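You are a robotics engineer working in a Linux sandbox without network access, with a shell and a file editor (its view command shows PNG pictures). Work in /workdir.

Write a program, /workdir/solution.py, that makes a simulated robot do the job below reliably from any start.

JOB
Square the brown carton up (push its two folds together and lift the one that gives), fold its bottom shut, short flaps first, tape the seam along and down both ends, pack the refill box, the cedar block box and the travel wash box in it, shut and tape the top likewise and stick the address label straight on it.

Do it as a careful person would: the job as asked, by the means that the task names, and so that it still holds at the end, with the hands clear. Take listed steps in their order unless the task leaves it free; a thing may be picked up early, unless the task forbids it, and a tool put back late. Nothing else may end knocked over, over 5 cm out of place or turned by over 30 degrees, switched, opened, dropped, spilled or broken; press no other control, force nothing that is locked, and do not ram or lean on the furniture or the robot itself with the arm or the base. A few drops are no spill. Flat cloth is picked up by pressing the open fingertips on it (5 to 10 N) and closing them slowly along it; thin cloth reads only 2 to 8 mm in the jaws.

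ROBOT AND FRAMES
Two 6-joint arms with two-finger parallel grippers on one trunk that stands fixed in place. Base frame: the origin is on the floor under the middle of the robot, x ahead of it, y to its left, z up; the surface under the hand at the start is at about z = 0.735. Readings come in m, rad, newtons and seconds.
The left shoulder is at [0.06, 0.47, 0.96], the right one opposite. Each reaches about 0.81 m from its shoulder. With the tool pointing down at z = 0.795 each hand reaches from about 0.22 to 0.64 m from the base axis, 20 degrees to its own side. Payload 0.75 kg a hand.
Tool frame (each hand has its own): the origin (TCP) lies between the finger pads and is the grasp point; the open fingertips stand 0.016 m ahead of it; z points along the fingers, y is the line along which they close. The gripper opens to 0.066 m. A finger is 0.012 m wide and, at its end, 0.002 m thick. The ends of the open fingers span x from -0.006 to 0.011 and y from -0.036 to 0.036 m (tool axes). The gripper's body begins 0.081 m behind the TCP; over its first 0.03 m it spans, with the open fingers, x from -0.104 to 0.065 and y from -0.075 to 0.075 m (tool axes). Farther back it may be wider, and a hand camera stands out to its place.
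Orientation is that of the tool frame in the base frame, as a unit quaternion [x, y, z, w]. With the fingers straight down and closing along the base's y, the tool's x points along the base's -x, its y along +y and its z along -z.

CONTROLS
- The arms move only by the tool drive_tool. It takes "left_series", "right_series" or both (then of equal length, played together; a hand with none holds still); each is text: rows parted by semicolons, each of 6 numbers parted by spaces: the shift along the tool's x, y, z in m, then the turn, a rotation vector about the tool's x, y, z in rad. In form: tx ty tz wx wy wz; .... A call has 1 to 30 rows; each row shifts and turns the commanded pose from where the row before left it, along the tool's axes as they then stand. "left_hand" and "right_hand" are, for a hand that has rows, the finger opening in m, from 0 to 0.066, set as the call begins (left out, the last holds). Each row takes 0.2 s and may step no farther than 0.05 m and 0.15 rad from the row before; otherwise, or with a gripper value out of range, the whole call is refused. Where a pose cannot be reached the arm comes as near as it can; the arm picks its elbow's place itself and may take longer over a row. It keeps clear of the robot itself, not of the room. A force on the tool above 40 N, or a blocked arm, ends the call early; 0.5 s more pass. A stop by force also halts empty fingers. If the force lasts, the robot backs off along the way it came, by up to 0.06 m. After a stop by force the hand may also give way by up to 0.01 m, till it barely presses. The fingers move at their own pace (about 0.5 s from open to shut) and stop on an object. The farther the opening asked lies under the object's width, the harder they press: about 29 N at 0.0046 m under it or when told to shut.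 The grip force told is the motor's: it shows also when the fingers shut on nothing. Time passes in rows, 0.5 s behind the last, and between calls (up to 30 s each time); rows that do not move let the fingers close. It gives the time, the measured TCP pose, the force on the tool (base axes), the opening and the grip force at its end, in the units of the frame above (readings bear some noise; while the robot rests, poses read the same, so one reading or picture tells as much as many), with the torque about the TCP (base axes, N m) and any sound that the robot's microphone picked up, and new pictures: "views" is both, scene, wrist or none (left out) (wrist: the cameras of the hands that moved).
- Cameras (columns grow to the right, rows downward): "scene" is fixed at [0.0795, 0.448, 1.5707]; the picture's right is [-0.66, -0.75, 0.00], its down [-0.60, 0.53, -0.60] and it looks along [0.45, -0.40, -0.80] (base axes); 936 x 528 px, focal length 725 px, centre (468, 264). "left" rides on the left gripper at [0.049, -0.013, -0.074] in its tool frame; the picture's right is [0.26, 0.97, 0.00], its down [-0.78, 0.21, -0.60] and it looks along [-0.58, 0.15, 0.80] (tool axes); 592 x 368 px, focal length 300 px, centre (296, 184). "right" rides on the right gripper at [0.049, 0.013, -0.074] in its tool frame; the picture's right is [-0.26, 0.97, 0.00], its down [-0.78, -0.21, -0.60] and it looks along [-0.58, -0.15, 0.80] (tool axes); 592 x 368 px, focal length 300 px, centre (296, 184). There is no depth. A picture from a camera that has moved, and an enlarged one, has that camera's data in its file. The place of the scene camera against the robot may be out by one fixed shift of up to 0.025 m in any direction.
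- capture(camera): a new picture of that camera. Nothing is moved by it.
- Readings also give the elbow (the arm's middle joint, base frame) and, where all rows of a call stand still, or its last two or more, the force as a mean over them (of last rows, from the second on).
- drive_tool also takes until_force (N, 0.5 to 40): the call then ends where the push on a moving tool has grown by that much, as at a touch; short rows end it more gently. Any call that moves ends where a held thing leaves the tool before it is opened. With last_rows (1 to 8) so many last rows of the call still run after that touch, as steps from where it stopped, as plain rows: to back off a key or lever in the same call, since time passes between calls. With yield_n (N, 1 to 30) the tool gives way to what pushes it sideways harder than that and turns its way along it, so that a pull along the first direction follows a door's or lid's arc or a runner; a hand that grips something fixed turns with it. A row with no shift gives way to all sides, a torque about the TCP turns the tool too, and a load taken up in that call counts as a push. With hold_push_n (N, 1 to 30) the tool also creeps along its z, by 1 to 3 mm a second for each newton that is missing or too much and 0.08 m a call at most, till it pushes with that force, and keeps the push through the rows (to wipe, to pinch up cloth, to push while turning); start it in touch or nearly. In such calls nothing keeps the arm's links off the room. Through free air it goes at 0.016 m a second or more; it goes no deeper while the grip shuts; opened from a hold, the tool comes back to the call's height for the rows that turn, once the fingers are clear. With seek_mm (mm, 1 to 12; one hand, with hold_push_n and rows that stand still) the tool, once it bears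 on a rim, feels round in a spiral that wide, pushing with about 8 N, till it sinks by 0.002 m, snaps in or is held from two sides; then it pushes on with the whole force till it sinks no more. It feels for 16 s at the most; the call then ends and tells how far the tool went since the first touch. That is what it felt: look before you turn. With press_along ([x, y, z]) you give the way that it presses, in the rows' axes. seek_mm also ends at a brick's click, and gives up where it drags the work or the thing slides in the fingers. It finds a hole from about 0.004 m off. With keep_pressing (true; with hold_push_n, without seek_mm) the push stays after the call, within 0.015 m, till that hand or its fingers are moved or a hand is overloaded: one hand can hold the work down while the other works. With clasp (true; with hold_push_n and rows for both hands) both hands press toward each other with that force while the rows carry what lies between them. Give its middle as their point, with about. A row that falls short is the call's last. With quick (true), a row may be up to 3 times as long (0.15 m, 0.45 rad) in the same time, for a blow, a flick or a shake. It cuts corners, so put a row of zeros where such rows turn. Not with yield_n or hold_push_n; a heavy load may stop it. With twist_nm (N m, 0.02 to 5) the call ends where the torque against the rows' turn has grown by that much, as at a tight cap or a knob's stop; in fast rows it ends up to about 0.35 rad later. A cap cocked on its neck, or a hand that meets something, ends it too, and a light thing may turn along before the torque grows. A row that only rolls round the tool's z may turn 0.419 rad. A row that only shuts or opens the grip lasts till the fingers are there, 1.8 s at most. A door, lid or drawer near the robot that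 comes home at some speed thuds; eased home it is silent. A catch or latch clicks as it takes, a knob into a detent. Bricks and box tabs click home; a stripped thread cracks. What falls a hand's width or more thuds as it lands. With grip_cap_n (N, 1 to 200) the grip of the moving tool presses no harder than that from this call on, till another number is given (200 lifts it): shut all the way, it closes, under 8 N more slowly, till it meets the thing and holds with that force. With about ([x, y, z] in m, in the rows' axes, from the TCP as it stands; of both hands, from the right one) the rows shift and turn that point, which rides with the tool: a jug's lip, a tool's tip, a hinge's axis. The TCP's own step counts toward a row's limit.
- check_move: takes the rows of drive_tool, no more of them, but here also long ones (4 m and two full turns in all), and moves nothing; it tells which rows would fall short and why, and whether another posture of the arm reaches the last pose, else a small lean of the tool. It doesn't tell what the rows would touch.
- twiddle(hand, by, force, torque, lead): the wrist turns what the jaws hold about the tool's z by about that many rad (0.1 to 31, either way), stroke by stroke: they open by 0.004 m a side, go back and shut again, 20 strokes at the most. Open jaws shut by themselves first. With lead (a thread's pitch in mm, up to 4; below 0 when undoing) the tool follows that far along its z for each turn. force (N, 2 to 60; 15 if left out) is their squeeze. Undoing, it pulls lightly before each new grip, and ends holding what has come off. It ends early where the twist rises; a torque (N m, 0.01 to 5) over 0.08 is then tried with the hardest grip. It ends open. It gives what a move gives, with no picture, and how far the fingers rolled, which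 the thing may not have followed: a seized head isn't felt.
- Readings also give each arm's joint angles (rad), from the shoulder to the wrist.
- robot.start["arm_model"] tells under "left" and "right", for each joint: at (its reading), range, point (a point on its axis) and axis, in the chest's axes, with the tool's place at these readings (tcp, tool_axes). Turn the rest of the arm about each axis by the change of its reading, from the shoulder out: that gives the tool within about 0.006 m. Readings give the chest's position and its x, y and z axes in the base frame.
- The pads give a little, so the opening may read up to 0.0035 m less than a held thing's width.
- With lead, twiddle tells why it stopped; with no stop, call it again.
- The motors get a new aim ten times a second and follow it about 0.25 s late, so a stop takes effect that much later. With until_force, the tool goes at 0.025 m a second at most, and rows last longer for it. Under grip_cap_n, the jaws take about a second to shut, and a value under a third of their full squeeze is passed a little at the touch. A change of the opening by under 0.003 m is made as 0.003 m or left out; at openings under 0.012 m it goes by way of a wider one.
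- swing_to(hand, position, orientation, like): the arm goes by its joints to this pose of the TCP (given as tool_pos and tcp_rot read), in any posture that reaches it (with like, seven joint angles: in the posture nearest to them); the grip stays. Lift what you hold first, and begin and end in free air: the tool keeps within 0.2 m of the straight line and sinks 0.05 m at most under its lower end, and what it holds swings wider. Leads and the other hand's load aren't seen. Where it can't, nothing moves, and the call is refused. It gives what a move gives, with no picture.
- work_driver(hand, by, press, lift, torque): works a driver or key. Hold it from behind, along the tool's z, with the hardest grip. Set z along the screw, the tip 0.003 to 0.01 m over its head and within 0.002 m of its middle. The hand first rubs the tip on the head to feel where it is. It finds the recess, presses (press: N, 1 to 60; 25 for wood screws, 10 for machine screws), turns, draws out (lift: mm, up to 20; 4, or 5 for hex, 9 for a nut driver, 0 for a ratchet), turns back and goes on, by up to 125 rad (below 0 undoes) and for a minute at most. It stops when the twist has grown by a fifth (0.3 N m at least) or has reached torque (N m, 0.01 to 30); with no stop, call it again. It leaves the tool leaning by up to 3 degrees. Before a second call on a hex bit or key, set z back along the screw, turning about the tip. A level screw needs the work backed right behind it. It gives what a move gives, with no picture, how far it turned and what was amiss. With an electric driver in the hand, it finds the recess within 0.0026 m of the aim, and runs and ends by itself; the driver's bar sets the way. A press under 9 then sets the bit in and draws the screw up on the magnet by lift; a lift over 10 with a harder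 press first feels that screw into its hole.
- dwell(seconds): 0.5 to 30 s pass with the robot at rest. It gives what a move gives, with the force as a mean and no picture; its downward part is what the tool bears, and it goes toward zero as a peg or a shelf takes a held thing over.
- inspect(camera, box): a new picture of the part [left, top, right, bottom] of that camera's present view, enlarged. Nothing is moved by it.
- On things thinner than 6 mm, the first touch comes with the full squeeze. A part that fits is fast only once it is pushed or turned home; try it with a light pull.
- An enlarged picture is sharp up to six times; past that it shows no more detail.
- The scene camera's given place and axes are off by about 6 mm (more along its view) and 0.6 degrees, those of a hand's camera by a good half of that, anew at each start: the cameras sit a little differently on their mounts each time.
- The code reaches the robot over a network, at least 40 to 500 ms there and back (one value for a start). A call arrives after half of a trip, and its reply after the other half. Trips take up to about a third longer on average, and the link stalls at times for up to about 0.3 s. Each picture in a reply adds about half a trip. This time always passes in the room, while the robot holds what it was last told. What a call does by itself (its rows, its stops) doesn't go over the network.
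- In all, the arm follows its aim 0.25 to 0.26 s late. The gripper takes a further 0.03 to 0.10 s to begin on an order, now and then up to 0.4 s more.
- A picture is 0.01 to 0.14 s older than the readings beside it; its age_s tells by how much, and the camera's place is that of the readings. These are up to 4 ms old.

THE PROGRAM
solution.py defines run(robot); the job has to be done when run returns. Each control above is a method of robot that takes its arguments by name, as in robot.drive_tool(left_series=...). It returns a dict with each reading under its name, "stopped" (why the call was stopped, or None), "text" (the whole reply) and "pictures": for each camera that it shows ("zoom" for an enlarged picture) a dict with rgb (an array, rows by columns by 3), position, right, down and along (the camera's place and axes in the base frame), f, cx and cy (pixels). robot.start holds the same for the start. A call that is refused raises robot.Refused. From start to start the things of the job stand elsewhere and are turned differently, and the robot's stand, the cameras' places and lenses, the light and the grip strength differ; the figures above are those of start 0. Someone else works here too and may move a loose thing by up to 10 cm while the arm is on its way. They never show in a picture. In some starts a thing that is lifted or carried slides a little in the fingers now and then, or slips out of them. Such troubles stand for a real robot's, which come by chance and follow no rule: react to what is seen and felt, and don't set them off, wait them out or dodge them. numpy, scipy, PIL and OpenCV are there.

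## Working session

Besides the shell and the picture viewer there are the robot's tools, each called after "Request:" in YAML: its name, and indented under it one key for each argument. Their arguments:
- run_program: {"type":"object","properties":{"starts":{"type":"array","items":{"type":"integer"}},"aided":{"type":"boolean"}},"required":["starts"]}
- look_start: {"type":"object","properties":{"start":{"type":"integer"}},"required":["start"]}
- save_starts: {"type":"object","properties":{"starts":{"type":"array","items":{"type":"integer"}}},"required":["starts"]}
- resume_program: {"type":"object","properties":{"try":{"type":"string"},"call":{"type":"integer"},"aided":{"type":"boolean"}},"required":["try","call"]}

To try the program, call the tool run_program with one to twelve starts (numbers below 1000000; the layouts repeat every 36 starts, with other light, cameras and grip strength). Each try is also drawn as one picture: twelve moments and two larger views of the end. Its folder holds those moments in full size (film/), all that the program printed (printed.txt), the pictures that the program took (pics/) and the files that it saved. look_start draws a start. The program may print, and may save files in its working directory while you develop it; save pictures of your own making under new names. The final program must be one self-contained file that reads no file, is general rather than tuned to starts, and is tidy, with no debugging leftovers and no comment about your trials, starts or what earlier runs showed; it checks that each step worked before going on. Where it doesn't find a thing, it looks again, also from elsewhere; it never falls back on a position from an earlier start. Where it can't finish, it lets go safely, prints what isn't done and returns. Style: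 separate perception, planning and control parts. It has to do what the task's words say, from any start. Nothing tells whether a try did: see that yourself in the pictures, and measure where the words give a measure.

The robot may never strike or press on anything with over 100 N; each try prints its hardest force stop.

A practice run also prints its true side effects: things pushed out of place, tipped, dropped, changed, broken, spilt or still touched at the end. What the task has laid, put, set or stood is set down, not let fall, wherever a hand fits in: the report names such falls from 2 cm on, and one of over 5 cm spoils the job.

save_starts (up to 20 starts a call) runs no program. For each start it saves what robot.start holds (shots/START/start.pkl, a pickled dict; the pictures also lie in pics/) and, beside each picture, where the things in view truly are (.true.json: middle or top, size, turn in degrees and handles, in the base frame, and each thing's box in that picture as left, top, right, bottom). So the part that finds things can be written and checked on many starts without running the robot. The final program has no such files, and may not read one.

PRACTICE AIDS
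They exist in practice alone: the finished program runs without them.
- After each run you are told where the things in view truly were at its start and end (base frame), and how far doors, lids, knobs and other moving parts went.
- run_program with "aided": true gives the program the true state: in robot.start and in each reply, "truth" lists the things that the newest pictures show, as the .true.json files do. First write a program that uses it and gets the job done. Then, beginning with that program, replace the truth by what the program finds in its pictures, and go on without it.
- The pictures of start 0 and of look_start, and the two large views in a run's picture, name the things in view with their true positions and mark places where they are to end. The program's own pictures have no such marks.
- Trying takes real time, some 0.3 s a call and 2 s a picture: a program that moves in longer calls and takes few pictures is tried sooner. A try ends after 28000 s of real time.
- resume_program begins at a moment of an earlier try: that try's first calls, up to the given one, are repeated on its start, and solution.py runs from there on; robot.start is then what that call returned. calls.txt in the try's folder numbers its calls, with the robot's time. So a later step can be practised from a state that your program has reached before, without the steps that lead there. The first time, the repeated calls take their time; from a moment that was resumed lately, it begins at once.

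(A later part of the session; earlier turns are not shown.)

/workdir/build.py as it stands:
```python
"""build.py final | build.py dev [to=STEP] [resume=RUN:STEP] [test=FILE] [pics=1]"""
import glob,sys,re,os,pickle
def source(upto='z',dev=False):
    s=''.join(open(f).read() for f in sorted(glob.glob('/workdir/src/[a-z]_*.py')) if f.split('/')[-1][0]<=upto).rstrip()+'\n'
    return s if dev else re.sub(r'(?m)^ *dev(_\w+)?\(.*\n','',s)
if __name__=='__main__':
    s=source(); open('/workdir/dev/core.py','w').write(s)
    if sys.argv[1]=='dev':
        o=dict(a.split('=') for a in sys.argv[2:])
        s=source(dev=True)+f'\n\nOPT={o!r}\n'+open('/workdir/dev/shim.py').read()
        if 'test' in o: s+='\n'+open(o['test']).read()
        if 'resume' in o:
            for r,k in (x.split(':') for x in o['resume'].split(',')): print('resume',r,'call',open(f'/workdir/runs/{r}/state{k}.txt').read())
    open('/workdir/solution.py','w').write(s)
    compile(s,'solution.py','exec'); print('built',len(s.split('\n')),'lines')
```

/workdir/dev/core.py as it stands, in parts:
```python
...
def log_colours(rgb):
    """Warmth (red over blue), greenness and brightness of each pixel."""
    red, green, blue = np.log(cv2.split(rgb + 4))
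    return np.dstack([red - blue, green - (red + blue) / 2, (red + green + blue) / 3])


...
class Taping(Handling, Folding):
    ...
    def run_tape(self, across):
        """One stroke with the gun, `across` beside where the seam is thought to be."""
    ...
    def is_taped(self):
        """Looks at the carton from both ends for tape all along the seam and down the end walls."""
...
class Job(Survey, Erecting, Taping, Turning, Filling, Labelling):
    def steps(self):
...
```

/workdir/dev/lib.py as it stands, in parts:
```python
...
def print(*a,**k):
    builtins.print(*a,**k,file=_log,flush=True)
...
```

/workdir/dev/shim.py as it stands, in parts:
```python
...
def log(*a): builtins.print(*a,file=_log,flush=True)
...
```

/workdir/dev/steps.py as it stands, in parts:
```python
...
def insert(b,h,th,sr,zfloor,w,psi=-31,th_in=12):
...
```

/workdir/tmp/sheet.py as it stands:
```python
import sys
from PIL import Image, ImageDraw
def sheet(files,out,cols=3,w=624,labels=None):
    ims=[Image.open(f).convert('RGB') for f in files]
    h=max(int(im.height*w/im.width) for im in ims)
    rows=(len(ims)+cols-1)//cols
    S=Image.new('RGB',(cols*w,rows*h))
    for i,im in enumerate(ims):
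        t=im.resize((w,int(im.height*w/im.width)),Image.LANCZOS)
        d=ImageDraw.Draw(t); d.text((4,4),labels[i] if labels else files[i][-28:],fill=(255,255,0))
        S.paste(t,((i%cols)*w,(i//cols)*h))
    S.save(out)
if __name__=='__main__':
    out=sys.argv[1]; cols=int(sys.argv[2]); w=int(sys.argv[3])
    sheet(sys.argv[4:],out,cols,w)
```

```bash
cd /workdir && grep -E ' box ' runs/086_start*/log.txt | cut -c1-170; sed -n '/=== 6 /,$p' runs/086_start12/log.txt | cut -c1-170 | head -40
```

```text
runs/086_start0/log.txt:63 box cedar block box 15 0 0 49.1 [-1.3 -0.3 -0.2] [0.4 1.9 4.7] 
runs/086_start0/log.txt:79 box travel wash box 15 -10 0 45.1 [1.9 0.6 2.2] [2.5 -0.2 5.7] 
runs/086_start12/log.txt:45 box refill box 15 0 0 40.3 [1.5 0.0 -1.1] [0.2 -2.1 2.1] 
runs/086_start12/log.txt:61 box travel wash box 40 0 0 41.4 [0.5 0.0 -0.0] [-1.8 -1.6 -7.0] 
runs/086_start12/log.txt:560 box refill box -5 0 -25.0 39.4 [-0.2 0.3 -1.7] [0.2 1.7 -1.6] 
runs/086_start12/log.txt:574 box refill box -5 0 -25.0 39.2 [0.7 0.1 -0.7] [-0.4 0.4 1.8] 
runs/086_start12/log.txt:586 box refill box -5 0 -25.0 38.9 [1.4 -1.2 -1.0] [-4.6 1.8 -1.9] 
runs/086_start12/log.txt:599 box refill box -5 0 -25.0 38.9 [-1.1 1.1 -1.6] [-0.3 0.7 4.1] 
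runs/086_start12/log.txt:619 box refill box -5 0 -25.0 38.7 [1.2 -0.5 -1.1] [-4.8 2.9 -2.4] 
runs/086_start12/log.txt:631 box refill box -5 0 -25.0 38.7 [-0.3 1.1 -0.8] [0.7 0.5 4.5] 
runs/086_start12/log.txt:FAILED 8 pack the three boxes Failed('the refill box could not be packed') 
runs/086_start21/log.txt:44 box cedar block box 15 0 0 49.0 [-1.6 -0.5 -0.3] [0.4 0.1 -2.0] 
runs/086_start21/log.txt:59 box travel wash box 15 0 0 42.3 [-1.1 0.8 -1.6] [-1.7 0.2 -5.4] 
runs/086_start26/log.txt:65 box travel wash box 20 -20 0 45.8 [2.9 -1.5 2.6] [-5.2 -0.9 -3.7] 
runs/086_start30/log.txt:49 box refill box 15 0 0 44.5 [-0.2 -1.7 2.1] [-0.1 -0.6 -12.0] 
runs/086_start30/log.txt:65 box travel wash box 15 0 0 42.8 [2.2 1.2 -0.3] [1.0 0.1 -2.0] 
runs/086_start30/log.txt:568 box refill box -5 0 -25.0 44.5 [0.3 0.9 -1.6] [0.9 -0.4 -1.2] 
runs/086_start30/log.txt:583 packed refill box 0.0 [-49.3 14.9 27.0] yaw -29 tilt 0 
runs/086_start30/log.txt:596 box travel wash box 22 0 8.0 42.8 [-0.4 0.9 0.1] [0.7 -0.5 0.5] 
runs/086_start30/log.txt:611 packed travel wash box 0.0 unseen 
runs/086_start30/log.txt:623 box cedar block box 15 0 0 49.1 [-0.3 0.2 0.6] [0.3 -0.2 0.8] 
runs/086_start30/log.txt:638 packed cedar block box 359.7 [-0.3 -14.9 60.0] yaw -29 tilt 3 
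runs/086_start5/log.txt:46 box travel wash box 15 0 0 41.2 [2.5 1.5 1.0] [1.4 -0.0 -6.4] 
runs/086_start5/log.txt:61 box cedar block box 15 0 0 48.8 [0.1 0.7 0.5] [0.2 -1.2 -5.8] 
=== 6 tape the bottom done: call 506 t 840 cpu 7
509   see l car? 0.38
512   see l none ['carton']
513   see s car 0.84(-3 2 1) [89 90 91 90 91]
516   see l car 0.86(-6 4 1) [89 90 91 90 91]
519   see l car? 0.29
524   see r none ['carton']
527   see r car 0.76(-4 3 1) [89 90 91 90 91]
530   see r none ['carton']
537 clasp 155.4 [-1.5 78.9 116.3] [0.2 -76.3 122.7] C[0.3, -0.106, 0.876] y-35 t90 bbf=90 fbf=90 lbf=93 lw=88
540 turn 157.1 C[0.318, -0.104, 0.943] y-34 t89 bbf=90 fbf=90 lw=88 rbf=93
542 turn 156.8 C[0.323, -0.089, 0.923] y145 t91 bbf=90 fbf=90 lbf=91 lw=88 rbf=92
544 turn 155.6 C[0.315, -0.066, 0.916] y146 t94 bbf=90 fbf=90 lbf=90 lw=88
547 down 155.9 C[0.318, -0.063, 0.802] y145 t90 bbf=90 fbf=90 lbf=90 lw=88
553   see l car 0.90(-7 -0 0) [92  0  0  0  0]
=== 7 turn the carton upright done: call 553 t 923 cpu 2
556   see l ref 0.68(-8 2 1)
560 box refill box -5 0 -25.0 39.4 [-0.2 0.3 -1.7] [0.2 1.7 -1.6] 
565   see l ref 0.68(-8 3 -0)
568   see l ref 0.58(-9 3 0)
574 box refill box -5 0 -25.0 39.2 [0.7 0.1 -0.7] [-0.4 0.4 1.8] 
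579   see l ref 0.58(-4 0 1)
582   see l ref 0.57(-8 2 1)
586 box refill box -5 0 -25.0 38.9 [1.4 -1.2 -1.0] [-4.6 1.8 -1.9] 
591   see l ref 0.70(-8 2 0)
594   see l ref 0.60(-8 3 1)
599 box refill box -5 0 -25.0 38.9 [-1.1 1.1 -1.6] [-0.3 0.7 4.1] 
604   see l ref?** 0.04
605   see s none ['refill box']
608   see l none ['refill box']
609   see s none ['refill box']
612   see l ref 0.58(-4 -0 0)
615   see l ref 0.58(-9 3 0)
619 box refill box -5 0 -25.0 38.7 [1.2 -0.5 -1.1] [-4.8 2.9 -2.4] 
624   see l ref 0.70(-10 3 -0)
627   see l ref 0.62(-9 3 0)
631 box refill box -5 0 -25.0 38.7 [-0.3 1.1 -0.8] [0.7 0.5 4.5] 
636   see l ref?** 0.50
637   see s none ['refill box']
640   see l ref 0.84(-8 2 0)
```

```bash
cd /workdir && for s in 5 12 30; do echo "--- $s"; sed -n '/=== 5 /,/=== 6/p' runs/086_start$s/log.txt | grep -E 'tape|heard|STOP|!!|held|FAILED' | cut -c1-170; done
```

```text
--- 5
   !! 374 heard: snap
375 tape 2 1 C[0.288, -0.136, 0.876] y-35 t90 bbf=90 fbf=53 lbf=94 lw=92 rbf=93
402 taped [53.9 54] 240.3 0 3.0 6.0 0 0 0 2.6 152.9 8.3 9.0 0 0 
424 held [-9.8 2.6 0.7] True C[0.28, -0.139, 0.876] y-35 t90 bbf=90 fbf=90 ftf=1 lbf=94 lw=91 rbf=93
   !! 493 heard: snap
494 tape 1 1 C[0.264, -0.163, 0.876] y-37 t90 bbf=90 fbf=54 lbf=94 lw=92 rbf=93
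523 taped [53.2 94.3] 241.9 0 4.8 0.6 0 -9 -9 -9 207.6 16.2 10.7 0 0 
544 held [-13.3 1.6 0.8] True C[0.262, -0.165, 0.876] y-37 t90 bbf=90 fbf=90 ftf=1 lbf=94 lw=92 rbf=93
621 tape 0 0 C[0.257, -0.178, 0.876] y-43 t90 bbf=91 fbf=54 ftf=1 lbf=101 lw=92 rbf=93
650 taped [51.4 55.3] 240.2 0 9.6 6.1 -9 -9 -9 -9 166.5 21.5 20.6 0 0 
667 held [-13.5 1.4 0.8] True C[0.257, -0.172, 0.876] y-41 t90 bbf=90 fbf=90 lbf=94 lw=92 rbf=93
740 tape 0 0 C[0.24, -0.188, 0.876] y-57 t90 bbf=91 fbf=54 lbf=101 lw=92 rbf=93
771 taped [92.6 92.2] 233.4 0 13.0 11.0 0 0 0 225.2 205.1 18.2 21.2 0 0 
FAILED 6 tape the bottom Failed('the tape does not stick all along the seam') 
--- 12
   !! 363 heard: snap
365 tape 18 1 C[0.296, -0.106, 0.876] y-36 t90 bbf=90 btf=1 fbf=90 ftf=1 lbf=93 lw=88 rbf=93
393 taped [83.3 84.8] 198.4 168.0 180.3 183.2 187.3 187.6 -9 -9 26.2 99.9 143.2 166.7 168.0 
408 held [-14.5 1.7 -0.5] True C[0.297, -0.107, 0.876] y-36 t90 bbf=90 btf=1 fbf=90 ftf=1 lbf=93 lw=88 rbf=93
   !! 478 heard: snap
480 tape 17 1 C[0.297, -0.108, 0.876] y-36 t90 bbf=90 fbf=90 ftf=2 lbf=93 lw=88
506 taped [86.7 83.4] 200.4 176.6 182.5 184.1 187.9 186.0 190.0 187.3 189.9 192.6 192.9 192.6 173.3 
=== 6 tape the bottom done: call 506 t 840 cpu 7
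--- 30
   !! 364 heard: snap
365 tape 16 1 bbf=90 btf=2 fbf=90 lbf=91 lw=88 rbf=91
392 taped [88.2 87.6] 219.5 196.0 201.5 203.6 200.6 201.5 193.4 181.8 183.9 182.6 183.5 183.7 -9 
407 held [-14.6 -0.1 -0.4] True C[0.294, -0.107, 0.876] y-37 t90 bbf=90 fbf=90 ftf=2 lbf=91 lw=88 rbf=91
   !! 486 heard: snap
487 tape 17 1 bbf=90 fbf=90 lbf=91 lw=88
514 taped [86.9 75.2] 217.5 194.6 198.8 200.8 199.9 199.7 198.5 193.6 201.2 191.4 194.3 186.3 193.3 
=== 6 tape the bottom done: call 514 t 890 cpu 7
```

```bash
cd /workdir && sed -n '/=== 5 /,/ tape /p' runs/086_start26/log.txt | grep -E 'roll|heard' | cut -c1-70 | sed 's/  roll//; s/rips/r/' | paste - - | column -t -s$'\t'
```

```text
bash: column: command not found
```

```bash
cd /workdir && cat > tmp/stroke.sh <<'E'
#!/bin/bash
# stroke.sh RUN [N] : N-th tape stroke, compact, three steps per line
awk -v n=${2:-1} '/ gun [0-9]/{g=1} /  roll/{if(g){k++;g=0}} k==n&&/  roll|heard| tape /' runs/$1/log.txt | sed -E 's/^[0-9]+ +roll //; s/rips /r/; s/ +!! [0-9]+ heard://; s/ +$//' | cut -c1-${W:-60} | paste -d'|' - - -
E
chmod +x tmp/stroke.sh; tmp/stroke.sh 086_start26; echo; tmp/stroke.sh 086_start5
```

```text
150 -35 32 [150 -2 -32] P [0 0 1] r0|94 -35 32 [116 -3 -37] P [-4 -1 0] r1|86 -35 32 [111 -3 -37] P [-5 0 0] r1
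78 -35 32 [107 -4 -39] P [-6 -2 1] r1|78 -22 32 [105 -5 -29] P [-6 -3 2] r1|78 -10 32 [104 -6 -16] P [-5 0 2] r1
70 -10 32 [103 -4 -13] P [-6 -1 2] r1|70 0 32 [100 -5 -1] P [-6 1 0] r1|70 5 32 [100 -4 2] P [-6 -1 1] r1
70 10 32 [100 -4 9] P [-6 1 1] r1|70 15 32 [100 -5 10] P [-6 -1 2] r1|70 20 32 [100 -4 14] P [-6 -2 2] r1
70 25 32 [89 -1 27] P [-4 -1 -1] r1|70 30 32 [66 -3 30] P [1 0 3] r1|80 30 14 [77 -2 30] P [0 -1 0] r1
80 9 14 [78 1 14] P [0 1 -1] r1| snap, rip|80 11 13 [80 -1 13] P [0 -2 -4] r2
80 10 13 [80 -2 13] P [0 -4 -2] r2|70 10 13 [74 -3 12] P [-1 0 -5] r2|58 9 13 [62 -2 12] P [-1 -1 -5] r3
45 9 13 [50 -2 12] P [-1 1 -6] r4|20 9 5 [22 -3 12] P [0 2 -7] r5|-5 9 -5 [-3 -4 12] P [-1 -5 1] r7
-30 9 -15 [-25 -2 12] P [-1 1 -9] r8|-55 9 -25 [-50 -4 11] P [-1 0 -6] r9|-75 8 -33 [-71 -3 10] P [0 0 -8] r10
-83 7 -33 [-77 -3 10] P [-1 0 -7] r10|-91 7 -33 [-86 -3 10] P [-1 1 -8] r11|-99 7 -33 [-94 -2 10] P [-1 1 -7] r11
-107 7 -33 [-102 -2 10] P [-1 0 -7] r12|-115 7 -33 [-112 -3 9] P [0 0 -7] r12|-123 7 -33 [-127 -7 -3] P [0 1 -3] r12
-131 -8 -48 [-134 -2 -8] P [0 1 3] r12|-131 -8 -68 [-132 -1 -9] P [0 -1 2] r12|-101 -8 -68 [-115 -2 -13] P [3 3 0] r12
-93 -8 -68 [-112 -3 -14] P [4 3 1] r12|-85 -8 -68 [-110 -4 -14] P [5 3 1] r12|-77 -8 -68 [-105 -4 -14] P [6 4 1] r12
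-77 -20 -68 [-103 -4 -22] P [6 3 1] r12|-77 -32 -68 [-103 -4 -35] P [6 3 1] r12|-77 -44 -68 [-103 -4 -45] P [5 4 0] r12
-77 -44 -56 [-97 -2 -47] P [4 2 0] r12|-77 -44 -48 [-99 -1 -42] P [5 2 -4] r12|-77 -44 -40 [-101 0 -39] P [5 3 -5] r12
 snap|-140 -44 -35 [-142 -2 -43] P [0 2 -1] r12|336 tape 12 2 C[0.304, -0.105, 0.876] y-36 t90 bbf=90 fbf=90
FAILED 6 tape the bottom Failed('the long flaps do not go do||

150 -35 32 [149 -1 -35] P [0 -2 3] r0|94 -35 32 [121 -3 -40] P [-6 0 -2] r0|94 -22 32 [118 -5 -31] P [-5 -1 1] r0
86 -22 32 [116 -3 -27] P [-6 2 -1] r0|86 -10 32 [113 -4 -19] P [-5 1 0] r0|78 -10 32 [110 -2 -15] P [-6 -1 0] r0
78 0 32 [107 -5 -9] P [-6 -1 2] r0|78 5 32 [107 -5 -5] P [-6 -2 3] r0|78 10 32 [106 -4 2] P [-6 -1 2] r0
78 15 32 [96 -2 15] P [-4 1 -2] r0|78 20 32 [74 -1 19] P [1 -2 3] r0|80 20 14 [77 1 20] P [0 -1 0] r0
80 9 14 [76 1 11] P [0 -1 -1] r0|80 8 13 [77 -1 10] P [0 1 -8] r0|80 7 13 [77 -1 10] P [0 2 -9] r0
70 7 13 [72 -2 10] P [0 1 -7] r0|58 7 13 [60 -2 10] P [0 1 -7] r0|45 7 13 [47 -2 10] P [0 -1 -6] r0
20 7 5 [18 -3 10] P [0 -1 -5] r0|-5 7 -5 [-8 -4 10] P [1 -2 -2] r0|-30 7 -15 [-30 -2 10] P [0 0 -8] r0
-55 7 -25 [-55 -2 10] P [0 1 -6] r0|-75 7 -33 [-75 -1 10] P [0 -2 -7] r0|-83 7 -33 [-82 0 10] P [0 -1 -7] r0
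-91 7 -33 [-90 -1 10] P [0 -2 -7] r0|-99 7 -33 [-97 -1 10] P [0 -3 -6] r0|-107 7 -33 [-105 -1 10] P [0 -2 -7] r0
-115 7 -33 [-126 -7 -2] P [2 0 -3] r0|-123 -8 -48 [-130 -3 -9] P [2 -1 2] r0|-123 -8 -68 [-132 -4 -10] P [2 0 2] r0
-93 -8 -68 [-126 -5 -14] P [8 1 0] r1|-93 -20 -68 [-125 -4 -25] P [8 1 1] r1|-93 -32 -68 [-124 -4 -35] P [8 0 0] r2
-93 -44 -68 [-124 -5 -47] P [7 1 0] r2|-93 -44 -56 [-116 -5 -50] P [5 0 1] r2|-93 -44 -48 [-115 -5 -47] P [5 1 -2] r2
-93 -44 -40 [-128 -4 -44] P [7 4 -6] r2|-140 -44 -35 [-146 -4 -45] P [1 1 1] r2|-175 -44 -30 [-181 -6 -45] P [1 0 1] r2
 snap|375 tape 2 1 C[0.288, -0.136, 0.876] y-35 t90 bbf=90 fbf=53 |
```

```bash
cd /workdir && sed -n '/=== 3 /,/  roll/p' runs/086_start5/log.txt | cut -c1-150 | grep -v ' short ' | head -50; ls runs/086_start5/fits | sed -n '/02[5-9]/p;/03[0-9]/p;/040/p' | tr '\n' ' '
```

```text
=== 3 stand the carton bottom up done: call 167 t 228 cpu 1
170   see l car 0.87(-3 -3 -1) [81  0  0  0  0]
176   see r car 0.91(-1 -3 -0) [81  0  0  0  0]
191   see l car 0.57(-2 -7 1) [85  0 60  0 60]
192   see r car 0.88(-1 -3 1) [86  0 60  0 60]
197 astride [2.0 -1.1 5.0] [1.6 2.3 8.2] C[0.294, -0.087, 0.876] y-36 t90 bbf=-1 btf=1 fbf=-1 lbf=128 lw=88 rbf=128
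200 squeeze 16.4 3 16.4 3.3 C[0.297, -0.091, 0.876] y-35 t90 bbf=-1 fbf=-1 lbf=159 lw=90 rbf=159
203 creased C[0.293, -0.091, 0.876] y-37 t90 bbf=-1 fbf=-1 lbf=94 lw=90 rbf=93
207   see l car 0.71(-2 1 0) [90  0 91 -1 91]
210   see l none ['carton']
213   see l car 0.81(-2 0 0) [90 -1 91 -1 92]
216   see l none ['carton']
224 centre [8.2 -6.1 40.1] 2.4 [0.5 0.7 -1.3] 
229   see l car 0.81(-2 -2 -0) [88 -1 91 -1 92]
232   see r car 0.73(-1 -3 -0) [88 -1 91 -1 92]
238   see l car 0.94(-2 -2 -0) [87 -1 91 -1 92]
242 end pinch -1 2.4 [0.4 0.7 -1.7] 
247 crease 74 2.4 [-1.0 -1.5 -0.2] [-0.1 -1.4 -1.0] C[0.302, -0.096, 0.876] y-35 t90 bbf=-1 fbf=75 ftf=1 lbf=94 lw=88 rbf=93
250 let go C[0.302, -0.095, 0.876] y-35 t90 bbf=-1 fbf=76 lbf=94 lw=88 rbf=93
252 flat [29.8 -21.9 -0.4] C[0.302, -0.095, 0.876] y-35 t90 bbf=-1 fbf=90 ftf=1 lbf=94 lw=88 rbf=93
255 rest C[0.302, -0.095, 0.876] y-35 t90 bbf=-1 fbf=50 ftf=1 lbf=94 lw=87 rbf=93
258   see r none ['carton']
261   see r car 0.94(-2 -2 -0) [88 54 91  0 91]
264   see r none ['carton']
270   see l car 0.60(-1 -1 0) [88 50 91  0 91]
274 end pinch 1 2.4 [-0.1 -1.3 -5.4] 
279 crease 74 2.4 [2.3 -1.6 -0.4] [1.1 -1.7 -0.9] C[0.299, -0.103, 0.876] y-35 t90 bbf=74 btf=1 fbf=50 lbf=94 lw=87 rbf=93
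282 let go C[0.299, -0.103, 0.876] y-35 t90 bbf=75 btf=1 fbf=50 lbf=94 lw=87 rbf=93
284 flat [31.1 16.5 0.4] C[0.298, -0.105, 0.876] y-35 t90 bbf=90 fbf=50 lbf=94 lw=87 rbf=93
287 rest C[0.297, -0.105, 0.876] y-35 t90 bbf=49 btf=1 fbf=50 ftf=2 lbf=94 lw=87 rbf=93
290   see r car 0.87(-2 -1 -1) [88 54 92 54 91]
294   see l car 0.78(-2 0 -0) [88 49 91 49 89]
302   seam [-1.41 -81.6 -62.9 -41.8 36.5 52.1] [0.547 55.7 -41.4] 
303 held [-9.8 2.9 0.8] True C[0.299, -0.106, 0.876] y-35 t90 bbf=90 btf=1 fbf=90 ftf=1 lbf=94 lw=87 rbf=93
306   see r car 0.90(-2 -1 -0) [87 89 91 89 91]
=== 5 fold the bottom's long flaps done: call 306 t 408 cpu 6
309   see r gun 0.83(-6 -2 0)
313 gun 21.6 [0.2 0.8 -1.1] 
319   roll 150 -35 32 [149 -1 -35] P [0 -2 3] rips 0  
0025_left.jpg 0028_left.jpg 0031_left.jpg 0034_left.jpg 0036_scene.jpg 0039_left.jpg 0261_right.jpg 0270_left.jpg 0290_right.jpg 0294_left.jpg 0306_right.jpg 0309_right.jpg 0388_right.jpg 0392_right.jpg 0395_right.jpg 0399_left.jpg 0402_left.jpg 0405_right.jpg 0409_left.jpg 
```

```bash
cd /workdir && sed -n '/375 tape/,/402 taped/p' runs/086_start5/log.txt | cut -c1-150; ls runs/086_start5/pics | sed -n '/^3[0-9][0-9]/p;/^40/p' | grep png | tr '\n' ' '; python3 tmp/sheet.py tmp/s1.png 3 520 runs/086_start5/fits/0306_right.jpg runs/086_start5/fits/0392_right.jpg runs/086_start5/fits/0395_right.jpg runs/086_start5/fits/0399_left.jpg runs/086_start5/fits/0402_left.jpg runs/086_start5/film/04*.png
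```

```text
375 tape 2 1 C[0.288, -0.136, 0.876] y-35 t90 bbf=90 fbf=53 lbf=94 lw=92 rbf=93
388   see r gun 0.67(-7 -2 0)
392   see r car** 0.70(2 -5 -1) [87 85 91 54 91]
395   see r car 0.93(-1 -5 -1) [88 85 91 54 91]
399   see l car 0.75 [88 54 91 54 91]
402   see l car 0.69(0 -4 -1) [88 54 91 54 91]
402 taped [53.9 54] 240.3 0 3.0 6.0 0 0 0 2.6 152.9 8.3 9.0 0 0 
301_left.png 311_scene.png 314_scene.png 316_scene.png 319_scene.png 322_right.png 326_left.png 335_left.png 336_scene.png 339_right.png 342_right.png 
```

View /workdir/tmp/s1.png

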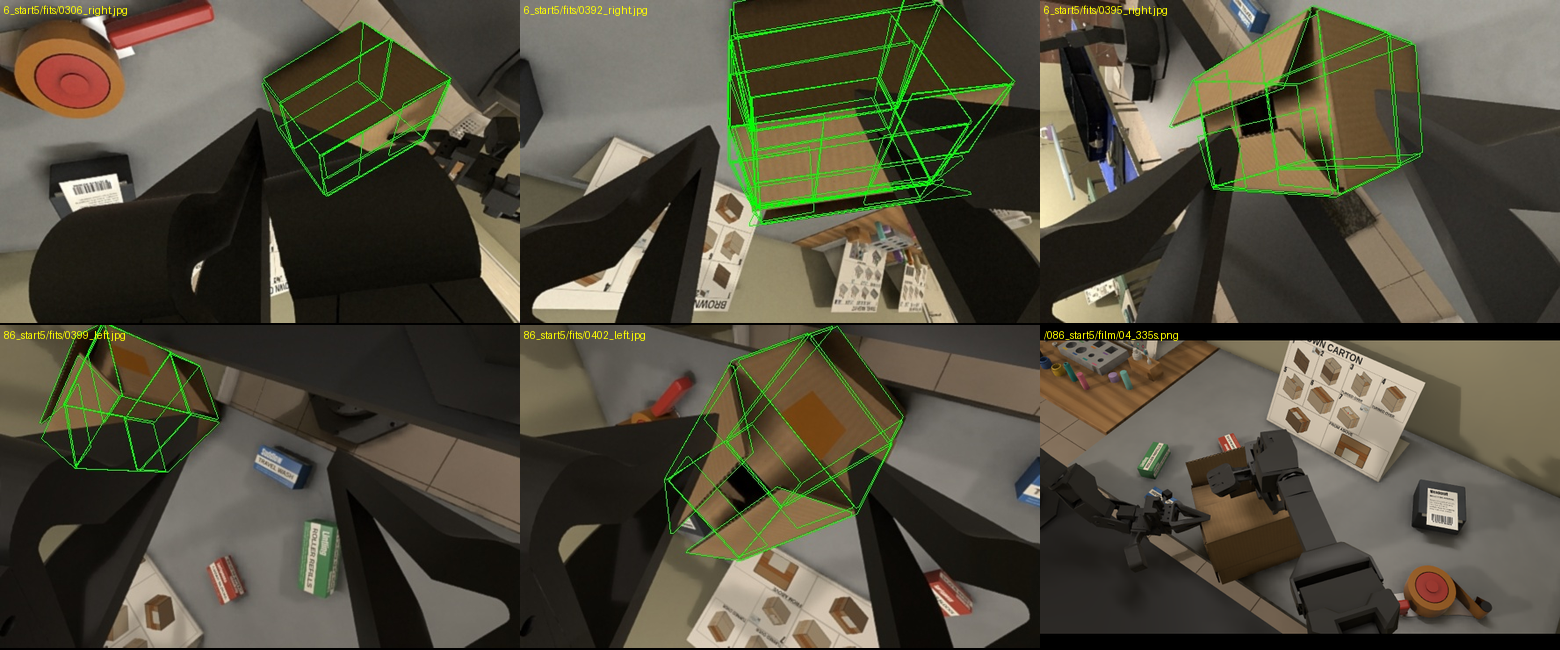

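```bash
cd /workdir && cat > tmp/t_stroke.py <<'E'
def test(job,steps):
    steps[6]=('stroke',lambda:(job.run_tape(0),job.is_taped()))
    return steps
E
python3 build.py dev resume=086_start5:5,086_start26:5,086_start12:5,086_start30:5 n=1 gun=1 cams=1 test=tmp/t_stroke.py
```

```text
resume 086_start5 call 306
resume 086_start26 call 260
resume 086_start12 call 294
resume 086_start30 call 288
built 2467 lines
```

Request:
resume_program:
  try: "086_start5"
  call: 306
  aided: true

```text
start 5: the program ran to its end; ended at 577 s after 177 calls; force stops 0; side effects: none; picture: runs/087_start5/film.png
truly, at the start (base frame, m): brown carton middle [0.415, -0.023, 0.737], turned -72.0 degrees; refill box middle [0.394, 0.371, 0.755], turned 20.0 degrees; brown carton inside top [0.358, -0.042, 0.813], turned -72.0 degrees; cedar block box middle [0.527, 0.172, 0.75], turned 64.0 degrees; travel wash box middle [0.322, 0.2, 0.752], turned 141.0 degrees; address label middle [0.664, -0.396, 0.81], turned -69.0 degrees; brown carton back bottom flap middle [0.363, -0.198, 0.746], turned to 0.0 degrees (shut 90.0, open 0.0); brown carton back wall middle [0.462, -0.165, 0.746], turned to 178.0 degrees (shut 90.0, open 0.0); brown carton front bottom flap middle [0.316, -0.055, 0.737], turned to 0.0 degrees (shut 90.0, open 0.0); brown carton left bottom flap middle [0.309, -0.021, 0.743], turned to 0.0 degrees (shut 90.0, open 0.0); brown carton left wall middle [0.404, 0.01, 0.743], turned to 2.0 degrees (shut 90.0, open 0.0); brown carton back top flap middle [0.56, -0.133, 0.746], turned to 0.0 degrees (shut 90.0, open 0.0); brown carton front top flap middle [0.514, 0.01, 0.737], turned to 0.0 degrees (shut 90.0, open 0.0); brown carton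 left top flap middle [0.499, 0.042, 0.743], turned to 0.0 degrees (shut 90.0, open 0.0); red tape gun middle [0.431, -0.437, 0.764], turned -49.0 degrees; label feeder middle [0.688, -0.387, 0.772], turned -69.0 degrees
truly, at the end (base frame, m): brown carton middle [0.279, -0.137, 0.876], turned -35.0 degrees; refill box middle [0.394, 0.371, 0.755], turned 20.0 degrees; brown carton inside top [0.324, -0.074, 0.936], turned -35.0 degrees; cedar block box middle [0.562, 0.222, 0.75], turned 61.0 degrees; travel wash box middle [0.301, 0.244, 0.752], turned 91.0 degrees; address label middle [0.664, -0.396, 0.81], turned -69.0 degrees; brown carton left bottom flap middle [0.264, -0.033, 0.936], turned to 93.8 degrees (shut 90.0, open 0.0); brown carton left wall middle [0.234, -0.01, 0.876], turned to 89.2 degrees (shut 90.0, open 0.0); brown carton back bottom flap middle [0.352, -0.038, 0.965], turned to 53.5 degrees (shut 90.0, open 0.0); brown carton front bottom flap middle [0.297, -0.112, 0.965], turned to 53.3 degrees (shut 90.0, open 0.0); brown carton back wall middle [0.37, -0.013, 0.876], turned to 90.8 degrees (shut 90.0, open 0.0); brown carton left top flap middle [0.234, -0.01, 0.777], turned to 0.0 degrees (shut 90.0, open 0.0); brown carton right bottom flap middle [0.385, -0.117, 0.936], turned to 93.2 degrees (shut 90.0, open 0.0); brown carton back top flap middle [0.37, -0.013, 0.773], turned to 1.1 degrees (shut 90.0, open 0.0); brown carton front top flap middle [0.279, -0.137, 0.773], turned to 0.1 degrees (shut 90.0, open 0.0); brown carton right wall middle [0.416, -0.14, 0.876], turned to 89.2 degrees (shut 90.0, open 0.0)
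truly, parts that move: brown carton back bottom flap turns from 90 (shut) to 0 (open) degrees: 0 at the start, -9.8 to 90.7 on the way, 53.5 at the end; brown carton back wall turns from 90 (shut) to 0 (open) degrees: 178 at the start, 45 to 178 on the way, 90.8 at the end; brown carton front bottom flap turns from 90 (shut) to 0 (open) degrees: 0 at the start, -3.3 to 90.4 on the way, 53.3 at the end; brown carton left bottom flap turns from 90 (shut) to 0 (open) degrees: 0 at the start, 0 to 159.3 on the way, 93.8 at the end; brown carton left wall turns from 90 (shut) to 0 (open) degrees: 2 at the start, 2 to 135 on the way, 89.2 at the end; brown carton back top flap turns from 90 (shut) to 0 (open) degrees: 0 at the start, -0.2 to 2.6 on the way, 1.1 at the end; brown carton front top flap turns from 90 (shut) to 0 (open) degrees: 0 at the start, -0.6 to 4 on the way, 0.1 at the end; brown carton left top flap turns from 90 (shut) to 0 (open) degrees: 0 at the start, 0 to 0 on the way, 0 at the end
ALL DONE
```

Request:
resume_program:
  try: "086_start26"
  call: 260
  aided: true

```text
start 26: the program ran to its end; ended at 555 s after 174 calls; force stops 0; side effects: none; picture: runs/088_start26/film.png
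truly, at the start (base frame, m): brown carton middle [0.435, 0.12, 0.737], turned -90.0 degrees; refill box middle [0.344, 0.383, 0.755], turned -164.0 degrees; brown carton inside top [0.375, 0.12, 0.813], turned -90.0 degrees; cedar block box middle [0.652, 0.31, 0.75], turned 152.0 degrees; travel wash box middle [0.649, 0.154, 0.752], turned -96.0 degrees; address label middle [0.565, -0.275, 0.81], turned -90.0 degrees; brown carton back bottom flap middle [0.331, -0.03, 0.746], turned to 0.0 degrees (shut 90.0, open 0.0); brown carton back wall middle [0.435, -0.03, 0.746], turned to 178.0 degrees (shut 90.0, open 0.0); brown carton front bottom flap middle [0.331, 0.12, 0.737], turned to 0.0 degrees (shut 90.0, open 0.0); brown carton left bottom flap middle [0.335, 0.155, 0.743], turned to 0.0 degrees (shut 90.0, open 0.0); brown carton back top flap middle [0.539, -0.03, 0.746], turned to 0.0 degrees (shut 90.0, open 0.0); brown carton left wall middle [0.435, 0.155, 0.743], turned to 2.0 degrees (shut 90.0, open 0.0); red tape gun middle [0.383, -0.316, 0.764], turned -70.0 degrees; brown carton left top flap middle [0.535, 0.155, 0.743], turned to 0.0 degrees (shut 90.0, open 0.0); brown carton front top flap middle [0.539, 0.12, 0.737], turned to 0.0 degrees (shut 90.0, open 0.0); label feeder middle [0.591, -0.275, 0.772], turned -90.0 degrees
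truly, at the end (base frame, m): brown carton middle [0.302, -0.104, 0.876], turned -36.0 degrees; refill box middle [0.344, 0.383, 0.755], turned -164.0 degrees; brown carton inside top [0.347, -0.042, 0.936], turned -36.0 degrees; cedar block box middle [0.652, 0.31, 0.75], turned 152.0 degrees; travel wash box middle [0.525, 0.318, 0.752], turned -88.0 degrees; address label middle [0.565, -0.275, 0.81], turned -90.0 degrees; brown carton left bottom flap middle [0.289, -0.002, 0.938], turned to 90.4 degrees (shut 90.0, open 0.0); brown carton left wall middle [0.259, 0.022, 0.876], turned to 87.5 degrees (shut 90.0, open 0.0); brown carton front bottom flap middle [0.324, -0.074, 0.942], turned to 90.3 degrees (shut 90.0, open 0.0); brown carton back bottom flap middle [0.375, -0.015, 0.942], turned to 90.4 degrees (shut 90.0, open 0.0); brown carton back wall middle [0.397, 0.016, 0.876], turned to 92.5 degrees (shut 90.0, open 0.0); brown carton right bottom flap middle [0.41, -0.086, 0.937], turned to 91.5 degrees (shut 90.0, open 0.0); brown carton left top flap middle [0.259, 0.022, 0.777], turned to 0.0 degrees (shut 90.0, open 0.0); brown carton back top flap middle [0.397, 0.015, 0.773], turned to 1.6 degrees (shut 90.0, open 0.0); brown carton right wall middle [0.44, -0.11, 0.876], turned to 87.5 degrees (shut 90.0, open 0.0); red tape gun middle [0.372, -0.321, 0.764], turned -64.0 degrees
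truly, parts that move: brown carton back bottom flap turns from 90 (shut) to 0 (open) degrees: 0 at the start, -8.8 to 90.4 on the way, 90.4 at the end; brown carton back wall turns from 90 (shut) to 0 (open) degrees: 178 at the start, 45 to 178 on the way, 92.5 at the end; brown carton front bottom flap turns from 90 (shut) to 0 (open) degrees: 0 at the start, -2.1 to 90.4 on the way, 90.3 at the end; brown carton left bottom flap turns from 90 (shut) to 0 (open) degrees: 0 at the start, 0 to 157.8 on the way, 90.4 at the end; brown carton back top flap turns from 90 (shut) to 0 (open) degrees: 0 at the start, -0.9 to 2.5 on the way, 1.6 at the end; brown carton left wall turns from 90 (shut) to 0 (open) degrees: 2 at the start, 2 to 135 on the way, 87.5 at the end; brown carton left top flap turns from 90 (shut) to 0 (open) degrees: 0 at the start, 0 to 0 on the way, 0 at the end; brown carton front top flap turns from 90 (shut) to 0 (open) degrees: 0 at the start, -0.6 to 4.6 on the way, 0.2 at the end
ALL DONE
```

```bash
cd /workdir && for r in 087_start5 088_start26; do echo "--- $r"; grep -E '  roll|heard| tape' runs/$r/log.txt | sed -E 's/^[0-9]+ +roll //; s/rips /r/; s/ +$//; s/ roller//' | cut -c1-125 | awk 'NR<=22 || NR%3==0'; done
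```

```text
--- 087_start5
150 -35 32 [152 -1 -36] P [0 0 0] r0 | gam 32 roll -12 tilt 81 (155 -39 -28) c(1 2 0)
94 -35 32 [121 -2 -38] P [-6 0 -3] r0 | gam 29 roll -10 tilt 81 (128 -42 -36) c(1 2 0)
94 -22 32 [119 -3 -27] P [-5 0 -1] r0 | gam 28 roll -10 tilt 81 (127 -41 -26) c(1 2 0)
94 -10 32 [119 -3 -15] P [-5 0 0] r0 | gam 27 roll -10 tilt 81 (128 -40 -15) c(1 2 0)
86 -10 32 [119 -1 -15] P [-7 0 -2] r0 | gam 27 roll -10 tilt 81 (128 -41 -14) c(1 2 0)
86 0 32 [114 -4 -8] P [-6 0 -1] r0 | gam 27 roll -10 tilt 81 (125 -41 -10) c(1 2 0)
86 5 32 [114 -4 -5] P [-6 -2 1] r0 | gam 26 roll -10 tilt 81 (127 -42 -7) c(1 2 0)
86 10 32 [114 -3 1] P [-6 -2 2] r0 | gam 26 roll -10 tilt 81 (127 -42 -2) c(1 2 0)
86 15 32 [102 -1 12] P [-4 -2 -1] r0 | gam 28 roll -11 tilt 81 (114 -40 9) c(1 2 0)
86 20 32 [85 -1 17] P [0 -3 3] r0 | gam 30 roll -9 tilt 83 (91 -29 18) c(1 2 0)
80 20 14 [80 1 19] P [0 0 -3] r0 | gam 13 roll -9 tilt 82 (84 -29 22) c(1 2 0)
80 9 14 [78 3 10] P [0 -2 -1] r0 | gam 13 roll -8 tilt 82 (82 -26 13) c(1 2 0)
80 7 13 [81 0 9] P [0 0 -9] r0 | gam 13 roll -7 tilt 83 (82 -25 12) c(1 2 0)
80 6 13 [81 0 9] P [0 0 -9] r0 | gam 12 roll -8 tilt 83 (83 -28 12) c(1 2 0)
70 6 13 [74 0 9] P [-1 1 -9] r0 | gam 13 roll -7 tilt 83 (74 -26 13) c(1 2 0)
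58 6 13 [61 -1 9] P [-1 0 -9] r0 | gam 12 roll -8 tilt 83 (62 -29 12) c(1 2 0)
45 6 13 [49 -1 8] P [-1 0 -8] r0 | gam 12 roll -8 tilt 83 (48 -29 12) c(1 2 0)
20 5 5 [19 -2 8] P [0 -2 -6] r0 | gam 6 roll -7 tilt 83 (17 -30 14) c(1 4 0)
-5 5 -5 [-7 -5 9] P [1 1 -5] r0 | gam -4 roll -8 tilt 82 (-11 -33 13) c(1 4 0)
-30 6 -15 [-27 1 9] P [-1 -3 -3] r0 | gam -15 roll -7 tilt 83 (-29 -28 13) c(1 4 0)
-55 6 -25 [-55 -2 9] P [0 -1 -6] r0 | gam -25 roll -8 tilt 83 (-57 -31 12) c(1 4 0)
-75 6 -33 [-73 -1 7] P [0 -3 -6] r0 | gam -34 roll -8 tilt 83 (-74 -33 13) c(1 4 0)
-91 4 -33 [-89 0 7] P [0 0 -7] r0 | gam -35 roll -8 tilt 83 (-88 -31 13) c(1 4 0)
-115 4 -33 [-117 -2 5] P [0 -1 -5] r0 | gam -33 roll -9 tilt 82 (-125 -37 2) c(1 4 0) fbf=71
-131 -11 -68 [-136 -4 -16] P [1 0 3] r0 | gam -68 roll 2 tilt 90 (-133 -36 -13) c(-2 -28 -1) fbf=53
-101 -35 -68 [-125 -5 -41] P [5 2 1] r2 | gam -65 roll 4 tilt 91 (-127 -36 -45) c(1 -27 -1) bbf=91 fbf=53
-101 -47 -48 [-120 -6 -53] P [4 2 -1] r2 | gam -45 roll 0 tilt 89 (-126 -37 -56) c(2 -27 -1) bbf=91 fbf=53
-175 -47 -30 [-179 -6 -50] P [1 1 3] r2 | gam -28 roll -1 tilt 88 (-187 -39 -53) c(4 -27 -1) fbf=53
483 taped [54.4 76] 237.7 0 15.1 9.1 0 9.0 0 3.6 193.9 17.3 8.9 0 0
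--- 088_start26
150 -35 32 [150 4 -34] P [0 -3 1] r0 | gam 31 roll 3 tilt 92 (150 -2 -35) c(0 -9 0)
94 -35 32 [116 4 -38] P [-4 -3 0] r1 | gam 26 roll 4 tilt 93 (126 -1 -49) c(0 -9 0)
86 -35 32 [108 3 -38] P [-4 -3 1] r1 | gam 23 roll 4 tilt 93 (127 -3 -54) c(0 -9 0)
78 -35 32 [108 3 -40] P [-6 -5 1] r1 | gam 22 roll 4 tilt 93 (127 -4 -56) c(0 -9 0)
78 -22 32 [106 0 -31] P [-6 -6 2] r1 | gam 22 roll 3 tilt 93 (125 -8 -47) c(0 -9 0)
78 -10 32 [106 1 -18] P [-6 -6 2] r2 | gam 22 roll 3 tilt 93 (125 -7 -34) c(0 -9 0)
78 0 32 [106 0 -9] P [-6 -5 2] r2 | gam 22 roll 3 tilt 93 (125 -7 -25) c(0 -9 0)
78 5 32 [106 0 -1] P [-5 -3 1] r3 | gam 22 roll 4 tilt 93 (126 -6 -18) c(0 -9 0)
78 10 32 [106 1 2] P [-6 -5 2] r3 | gam 22 roll 4 tilt 93 (126 -6 -14) c(0 -9 0)
78 15 32 [106 2 9] P [-6 -5 1] r3 | gam 22 roll 3 tilt 93 (125 -7 -7) c(0 -9 0)
78 20 32 [105 2 16] P [-5 -5 1] r3 | gam 22 roll 4 tilt 93 (125 -5 -1) c(0 -9 0)
78 25 32 [101 4 22] P [-5 -6 1] r4 | gam 23 roll 4 tilt 93 (120 -4 6) c(0 -9 0)
78 30 32 [74 4 29] P [1 -5 3] r4 | gam 31 roll 3 tilt 92 (72 -0 26) c(0 -9 0)
80 30 14 [75 5 30] P [1 -5 2] r4 | gam 13 roll 3 tilt 92 (76 2 27) c(0 -9 0)
80 9 14 [75 5 15] P [1 -3 1] r4 | gam 13 roll 3 tilt 93 (76 1 12) c(-0 -8 0)
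80 12 13 [76 4 14] P [1 -4 -5] r5 | gam 13 roll 3 tilt 93 (75 -1 12) c(-0 -8 0)
80 11 13 [77 3 14] P [1 -4 -3] r5 | gam 13 roll 3 tilt 93 (75 2 13) c(-0 -8 0)
70 11 13 [72 2 14] P [0 -3 -4] r6 | gam 12 roll 3 tilt 93 (69 -2 12) c(-0 -8 0)
58 11 13 [60 3 14] P [0 -2 -6] r6 | gam 13 roll 3 tilt 93 (57 1 13) c(-0 -8 0)
45 11 13 [46 5 14] P [0 -2 -6] r7 | gam 13 roll 3 tilt 93 (43 -0 13) c(-0 -8 0)
20 11 5 [18 4 13] P [0 -5 -3] r8 | gam 6 roll 3 tilt 93 (14 0 12) c(-0 -9 0)
-5 10 -5 [-10 1 13] P [1 0 -7] r9 | gam -4 roll 3 tilt 92 (-13 -2 12) c(-0 -9 0)
-55 10 -25 [-58 3 12] P [0 0 -8] r11 | gam -26 roll -0 tilt 90 (-57 -6 11) c(-0 -9 0)
-91 6 -33 [-93 1 8] P [0 0 -8] r13 | gam -36 roll -1 tilt 90 (-86 -10 12) c(-0 -9 0)
-115 6 -33 [-129 -2 -2] P [2 0 -3] r14 | gam -32 roll -0 tilt 89 (-132 -9 -4) c(-0 -9 0)
-93 -9 -68 [-119 -2 -19] P [5 0 2] r15 | gam -61 roll 14 tilt 93 (-131 1 -34) c(-2 -8 0)
-85 -33 -68 [-117 -1 -41] P [6 1 1] r16 | gam -60 roll 14 tilt 95 (-130 0 -57) c(-2 -8 0)
   !! 404 heard: snap
434 taped [86.1 85.4] 208.9 205.0 211.3 212.9 213.3 211.9 211.9 212.8 211.9 213.2 205.9 209.2 170.6
```

```bash
cd /workdir && a=$(ls runs/087_start5/pics/*_right.png | tail -60 | awk 'NR%12==1' | head -3); ls runs/087_start5/pics/*_right.png | wc -l; ls runs/087_start5/pics | head -8 | tr '\n' ' '; A=($(ls runs/087_start5/pics/*_right.png)); B=($(ls runs/088_start26/pics/*_right.png)); echo ${#A[@]} ${#B[@]}; python3 tmp/sheet.py tmp/s1.png 3 520 ${A[-44]} ${A[-41]} ${A[-15]} ${B[-45]} ${B[-41]} ${B[-14]}; echo ${A[-44]} ${B[-45]}
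```

```text
45
346_right.json 346_right.png 350_right.json 350_right.png 360_right.json 360_right.png 361_scene.json 361_scene.png 45 44
runs/087_start5/pics/350_right.pngbash: B: bad array subscript
bash: B: bad array subscript
```

View /workdir/tmp/s1.png

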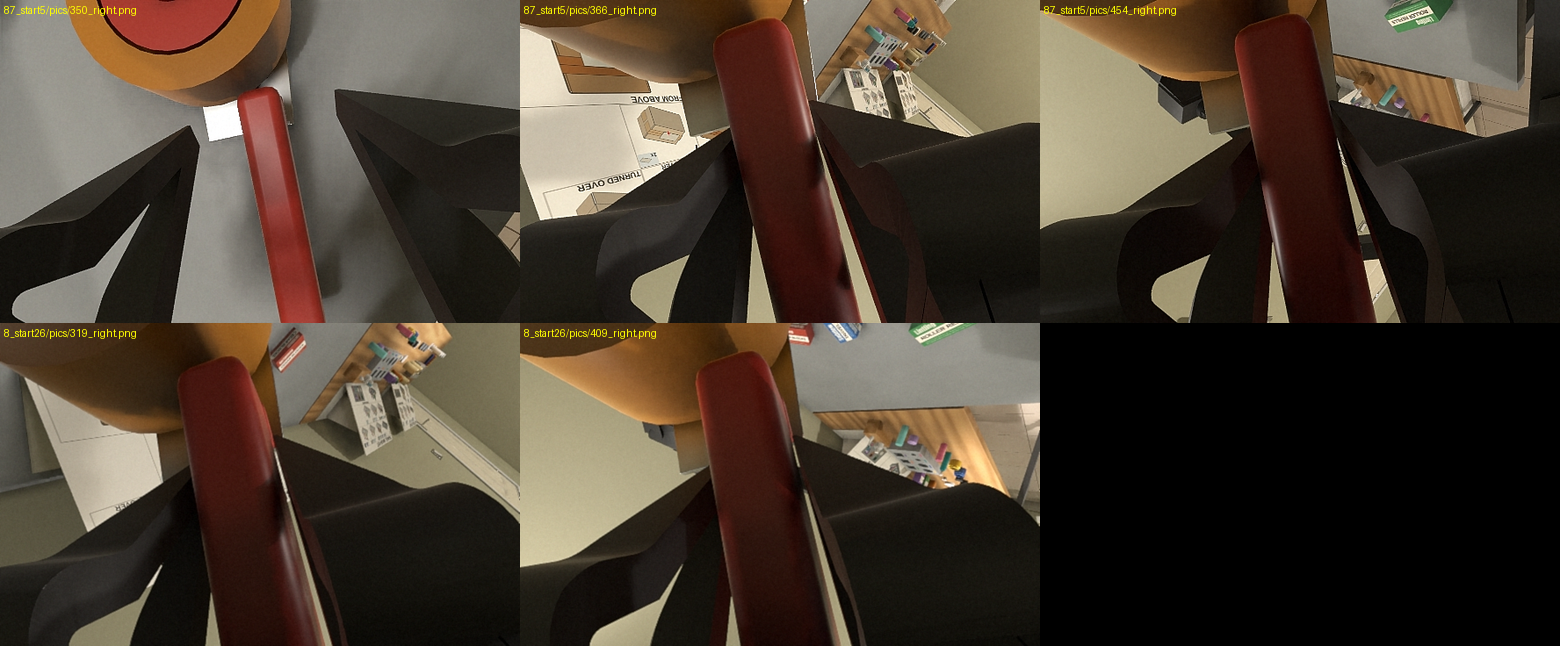

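```bash
cd /workdir && cat tmp/load.py; python3 - <<'E'
import cv2,numpy as np,glob
for r in ('087_start5','088_start26'):
    f=sorted(glob.glob(f'runs/{r}/pics/*_right.png')); print(r,[x.split('/')[-1][:3] for x in f])
import sys; sys.path.insert(0,'dev'); import core
im=cv2.imread('runs/088_start26/pics/319_right.png')[...,::-1].astype(np.float32)
c=core.log_colours(cv2.GaussianBlur(im,(0,0),0.7))
np.set_printoptions(precision=2,suppress=True)
for n,(x,y) in dict(h1=(240,70),h2=(270,200),h3=(310,330),h4=(325,260),r1=(60,20),r2=(150,80),r3=(190,110),strip=(300,90),plate=(200,140),f=(120,230)).items(): print(n,im[y,x],c[y,x])
a=cv2.imread('runs/088_start26/pics/319_right.png'); b=cv2.imread('runs/087_start5/pics/366_right.png')
cv2.imwrite('tmp/s1.png',np.hstack([cv2.resize((255*(x[:,:420]/255.)**0.6).astype(np.uint8),None,fx=1.6,fy=1.6) for x in (a,b)]))
E
```

```text
"""exec this, then load(run,k) -> job"""
import sys,pickle; sys.path.insert(0,'/workdir'); import build; exec(build.source())
np.set_printoptions(precision=3,suppress=True,linewidth=200)
SPY=None
class Un(pickle.Unpickler):
    def persistent_load(s,k): return globals()[k]
def load(r,k): return Un(open(f'/workdir/runs/{r}/state{k}.pkl','rb')).load()[0]
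087_start5 ['346', '350', '360', '363', '366', '369', '372', '375', '378', '381', '384', '387', '390', '393', '396', '399', '402', '405', '408', '421', '424', '427', '430', '433', '436', '439', '442', '445', '448', '451', '454', '464', '467', '470', '473', '476', '479', '482', '485', '488', '491', '506', '511', '515', '518']
088_start26 ['300', '303', '316', '319', '322', '325', '328', '331', '334', '337', '340', '343', '346', '349', '352', '355', '358', '361', '364', '367', '370', '373', '385', '388', '391', '394', '397', '400', '403', '406', '409', '412', '415', '425', '428', '431', '434', '437', '440', '443', '446', '460', '465', '469']
h1 [70. 22. 15.] [ 1.37 -0.36  3.5 ]
h2 [63. 25. 17.] [ 1.2  -0.27  3.52]
h3 [38. 13.  8.] [ 1.22 -0.24  3.06]
h4 [126. 104.  99.] [ 0.24 -0.07  4.71]
r1 [69. 50. 31.] [0.73 0.05 3.97]
r2 [55. 38. 20.] [0.88 0.1  3.69]
r3 [91. 58. 23.] [1.23 0.19 4.01]
strip [94. 57. 18.] [1.48 0.26 3.94]
plate [79. 56. 32.] [0.84 0.09 4.02]
f [33. 30. 26.] [0.21 0.02 3.51]
```

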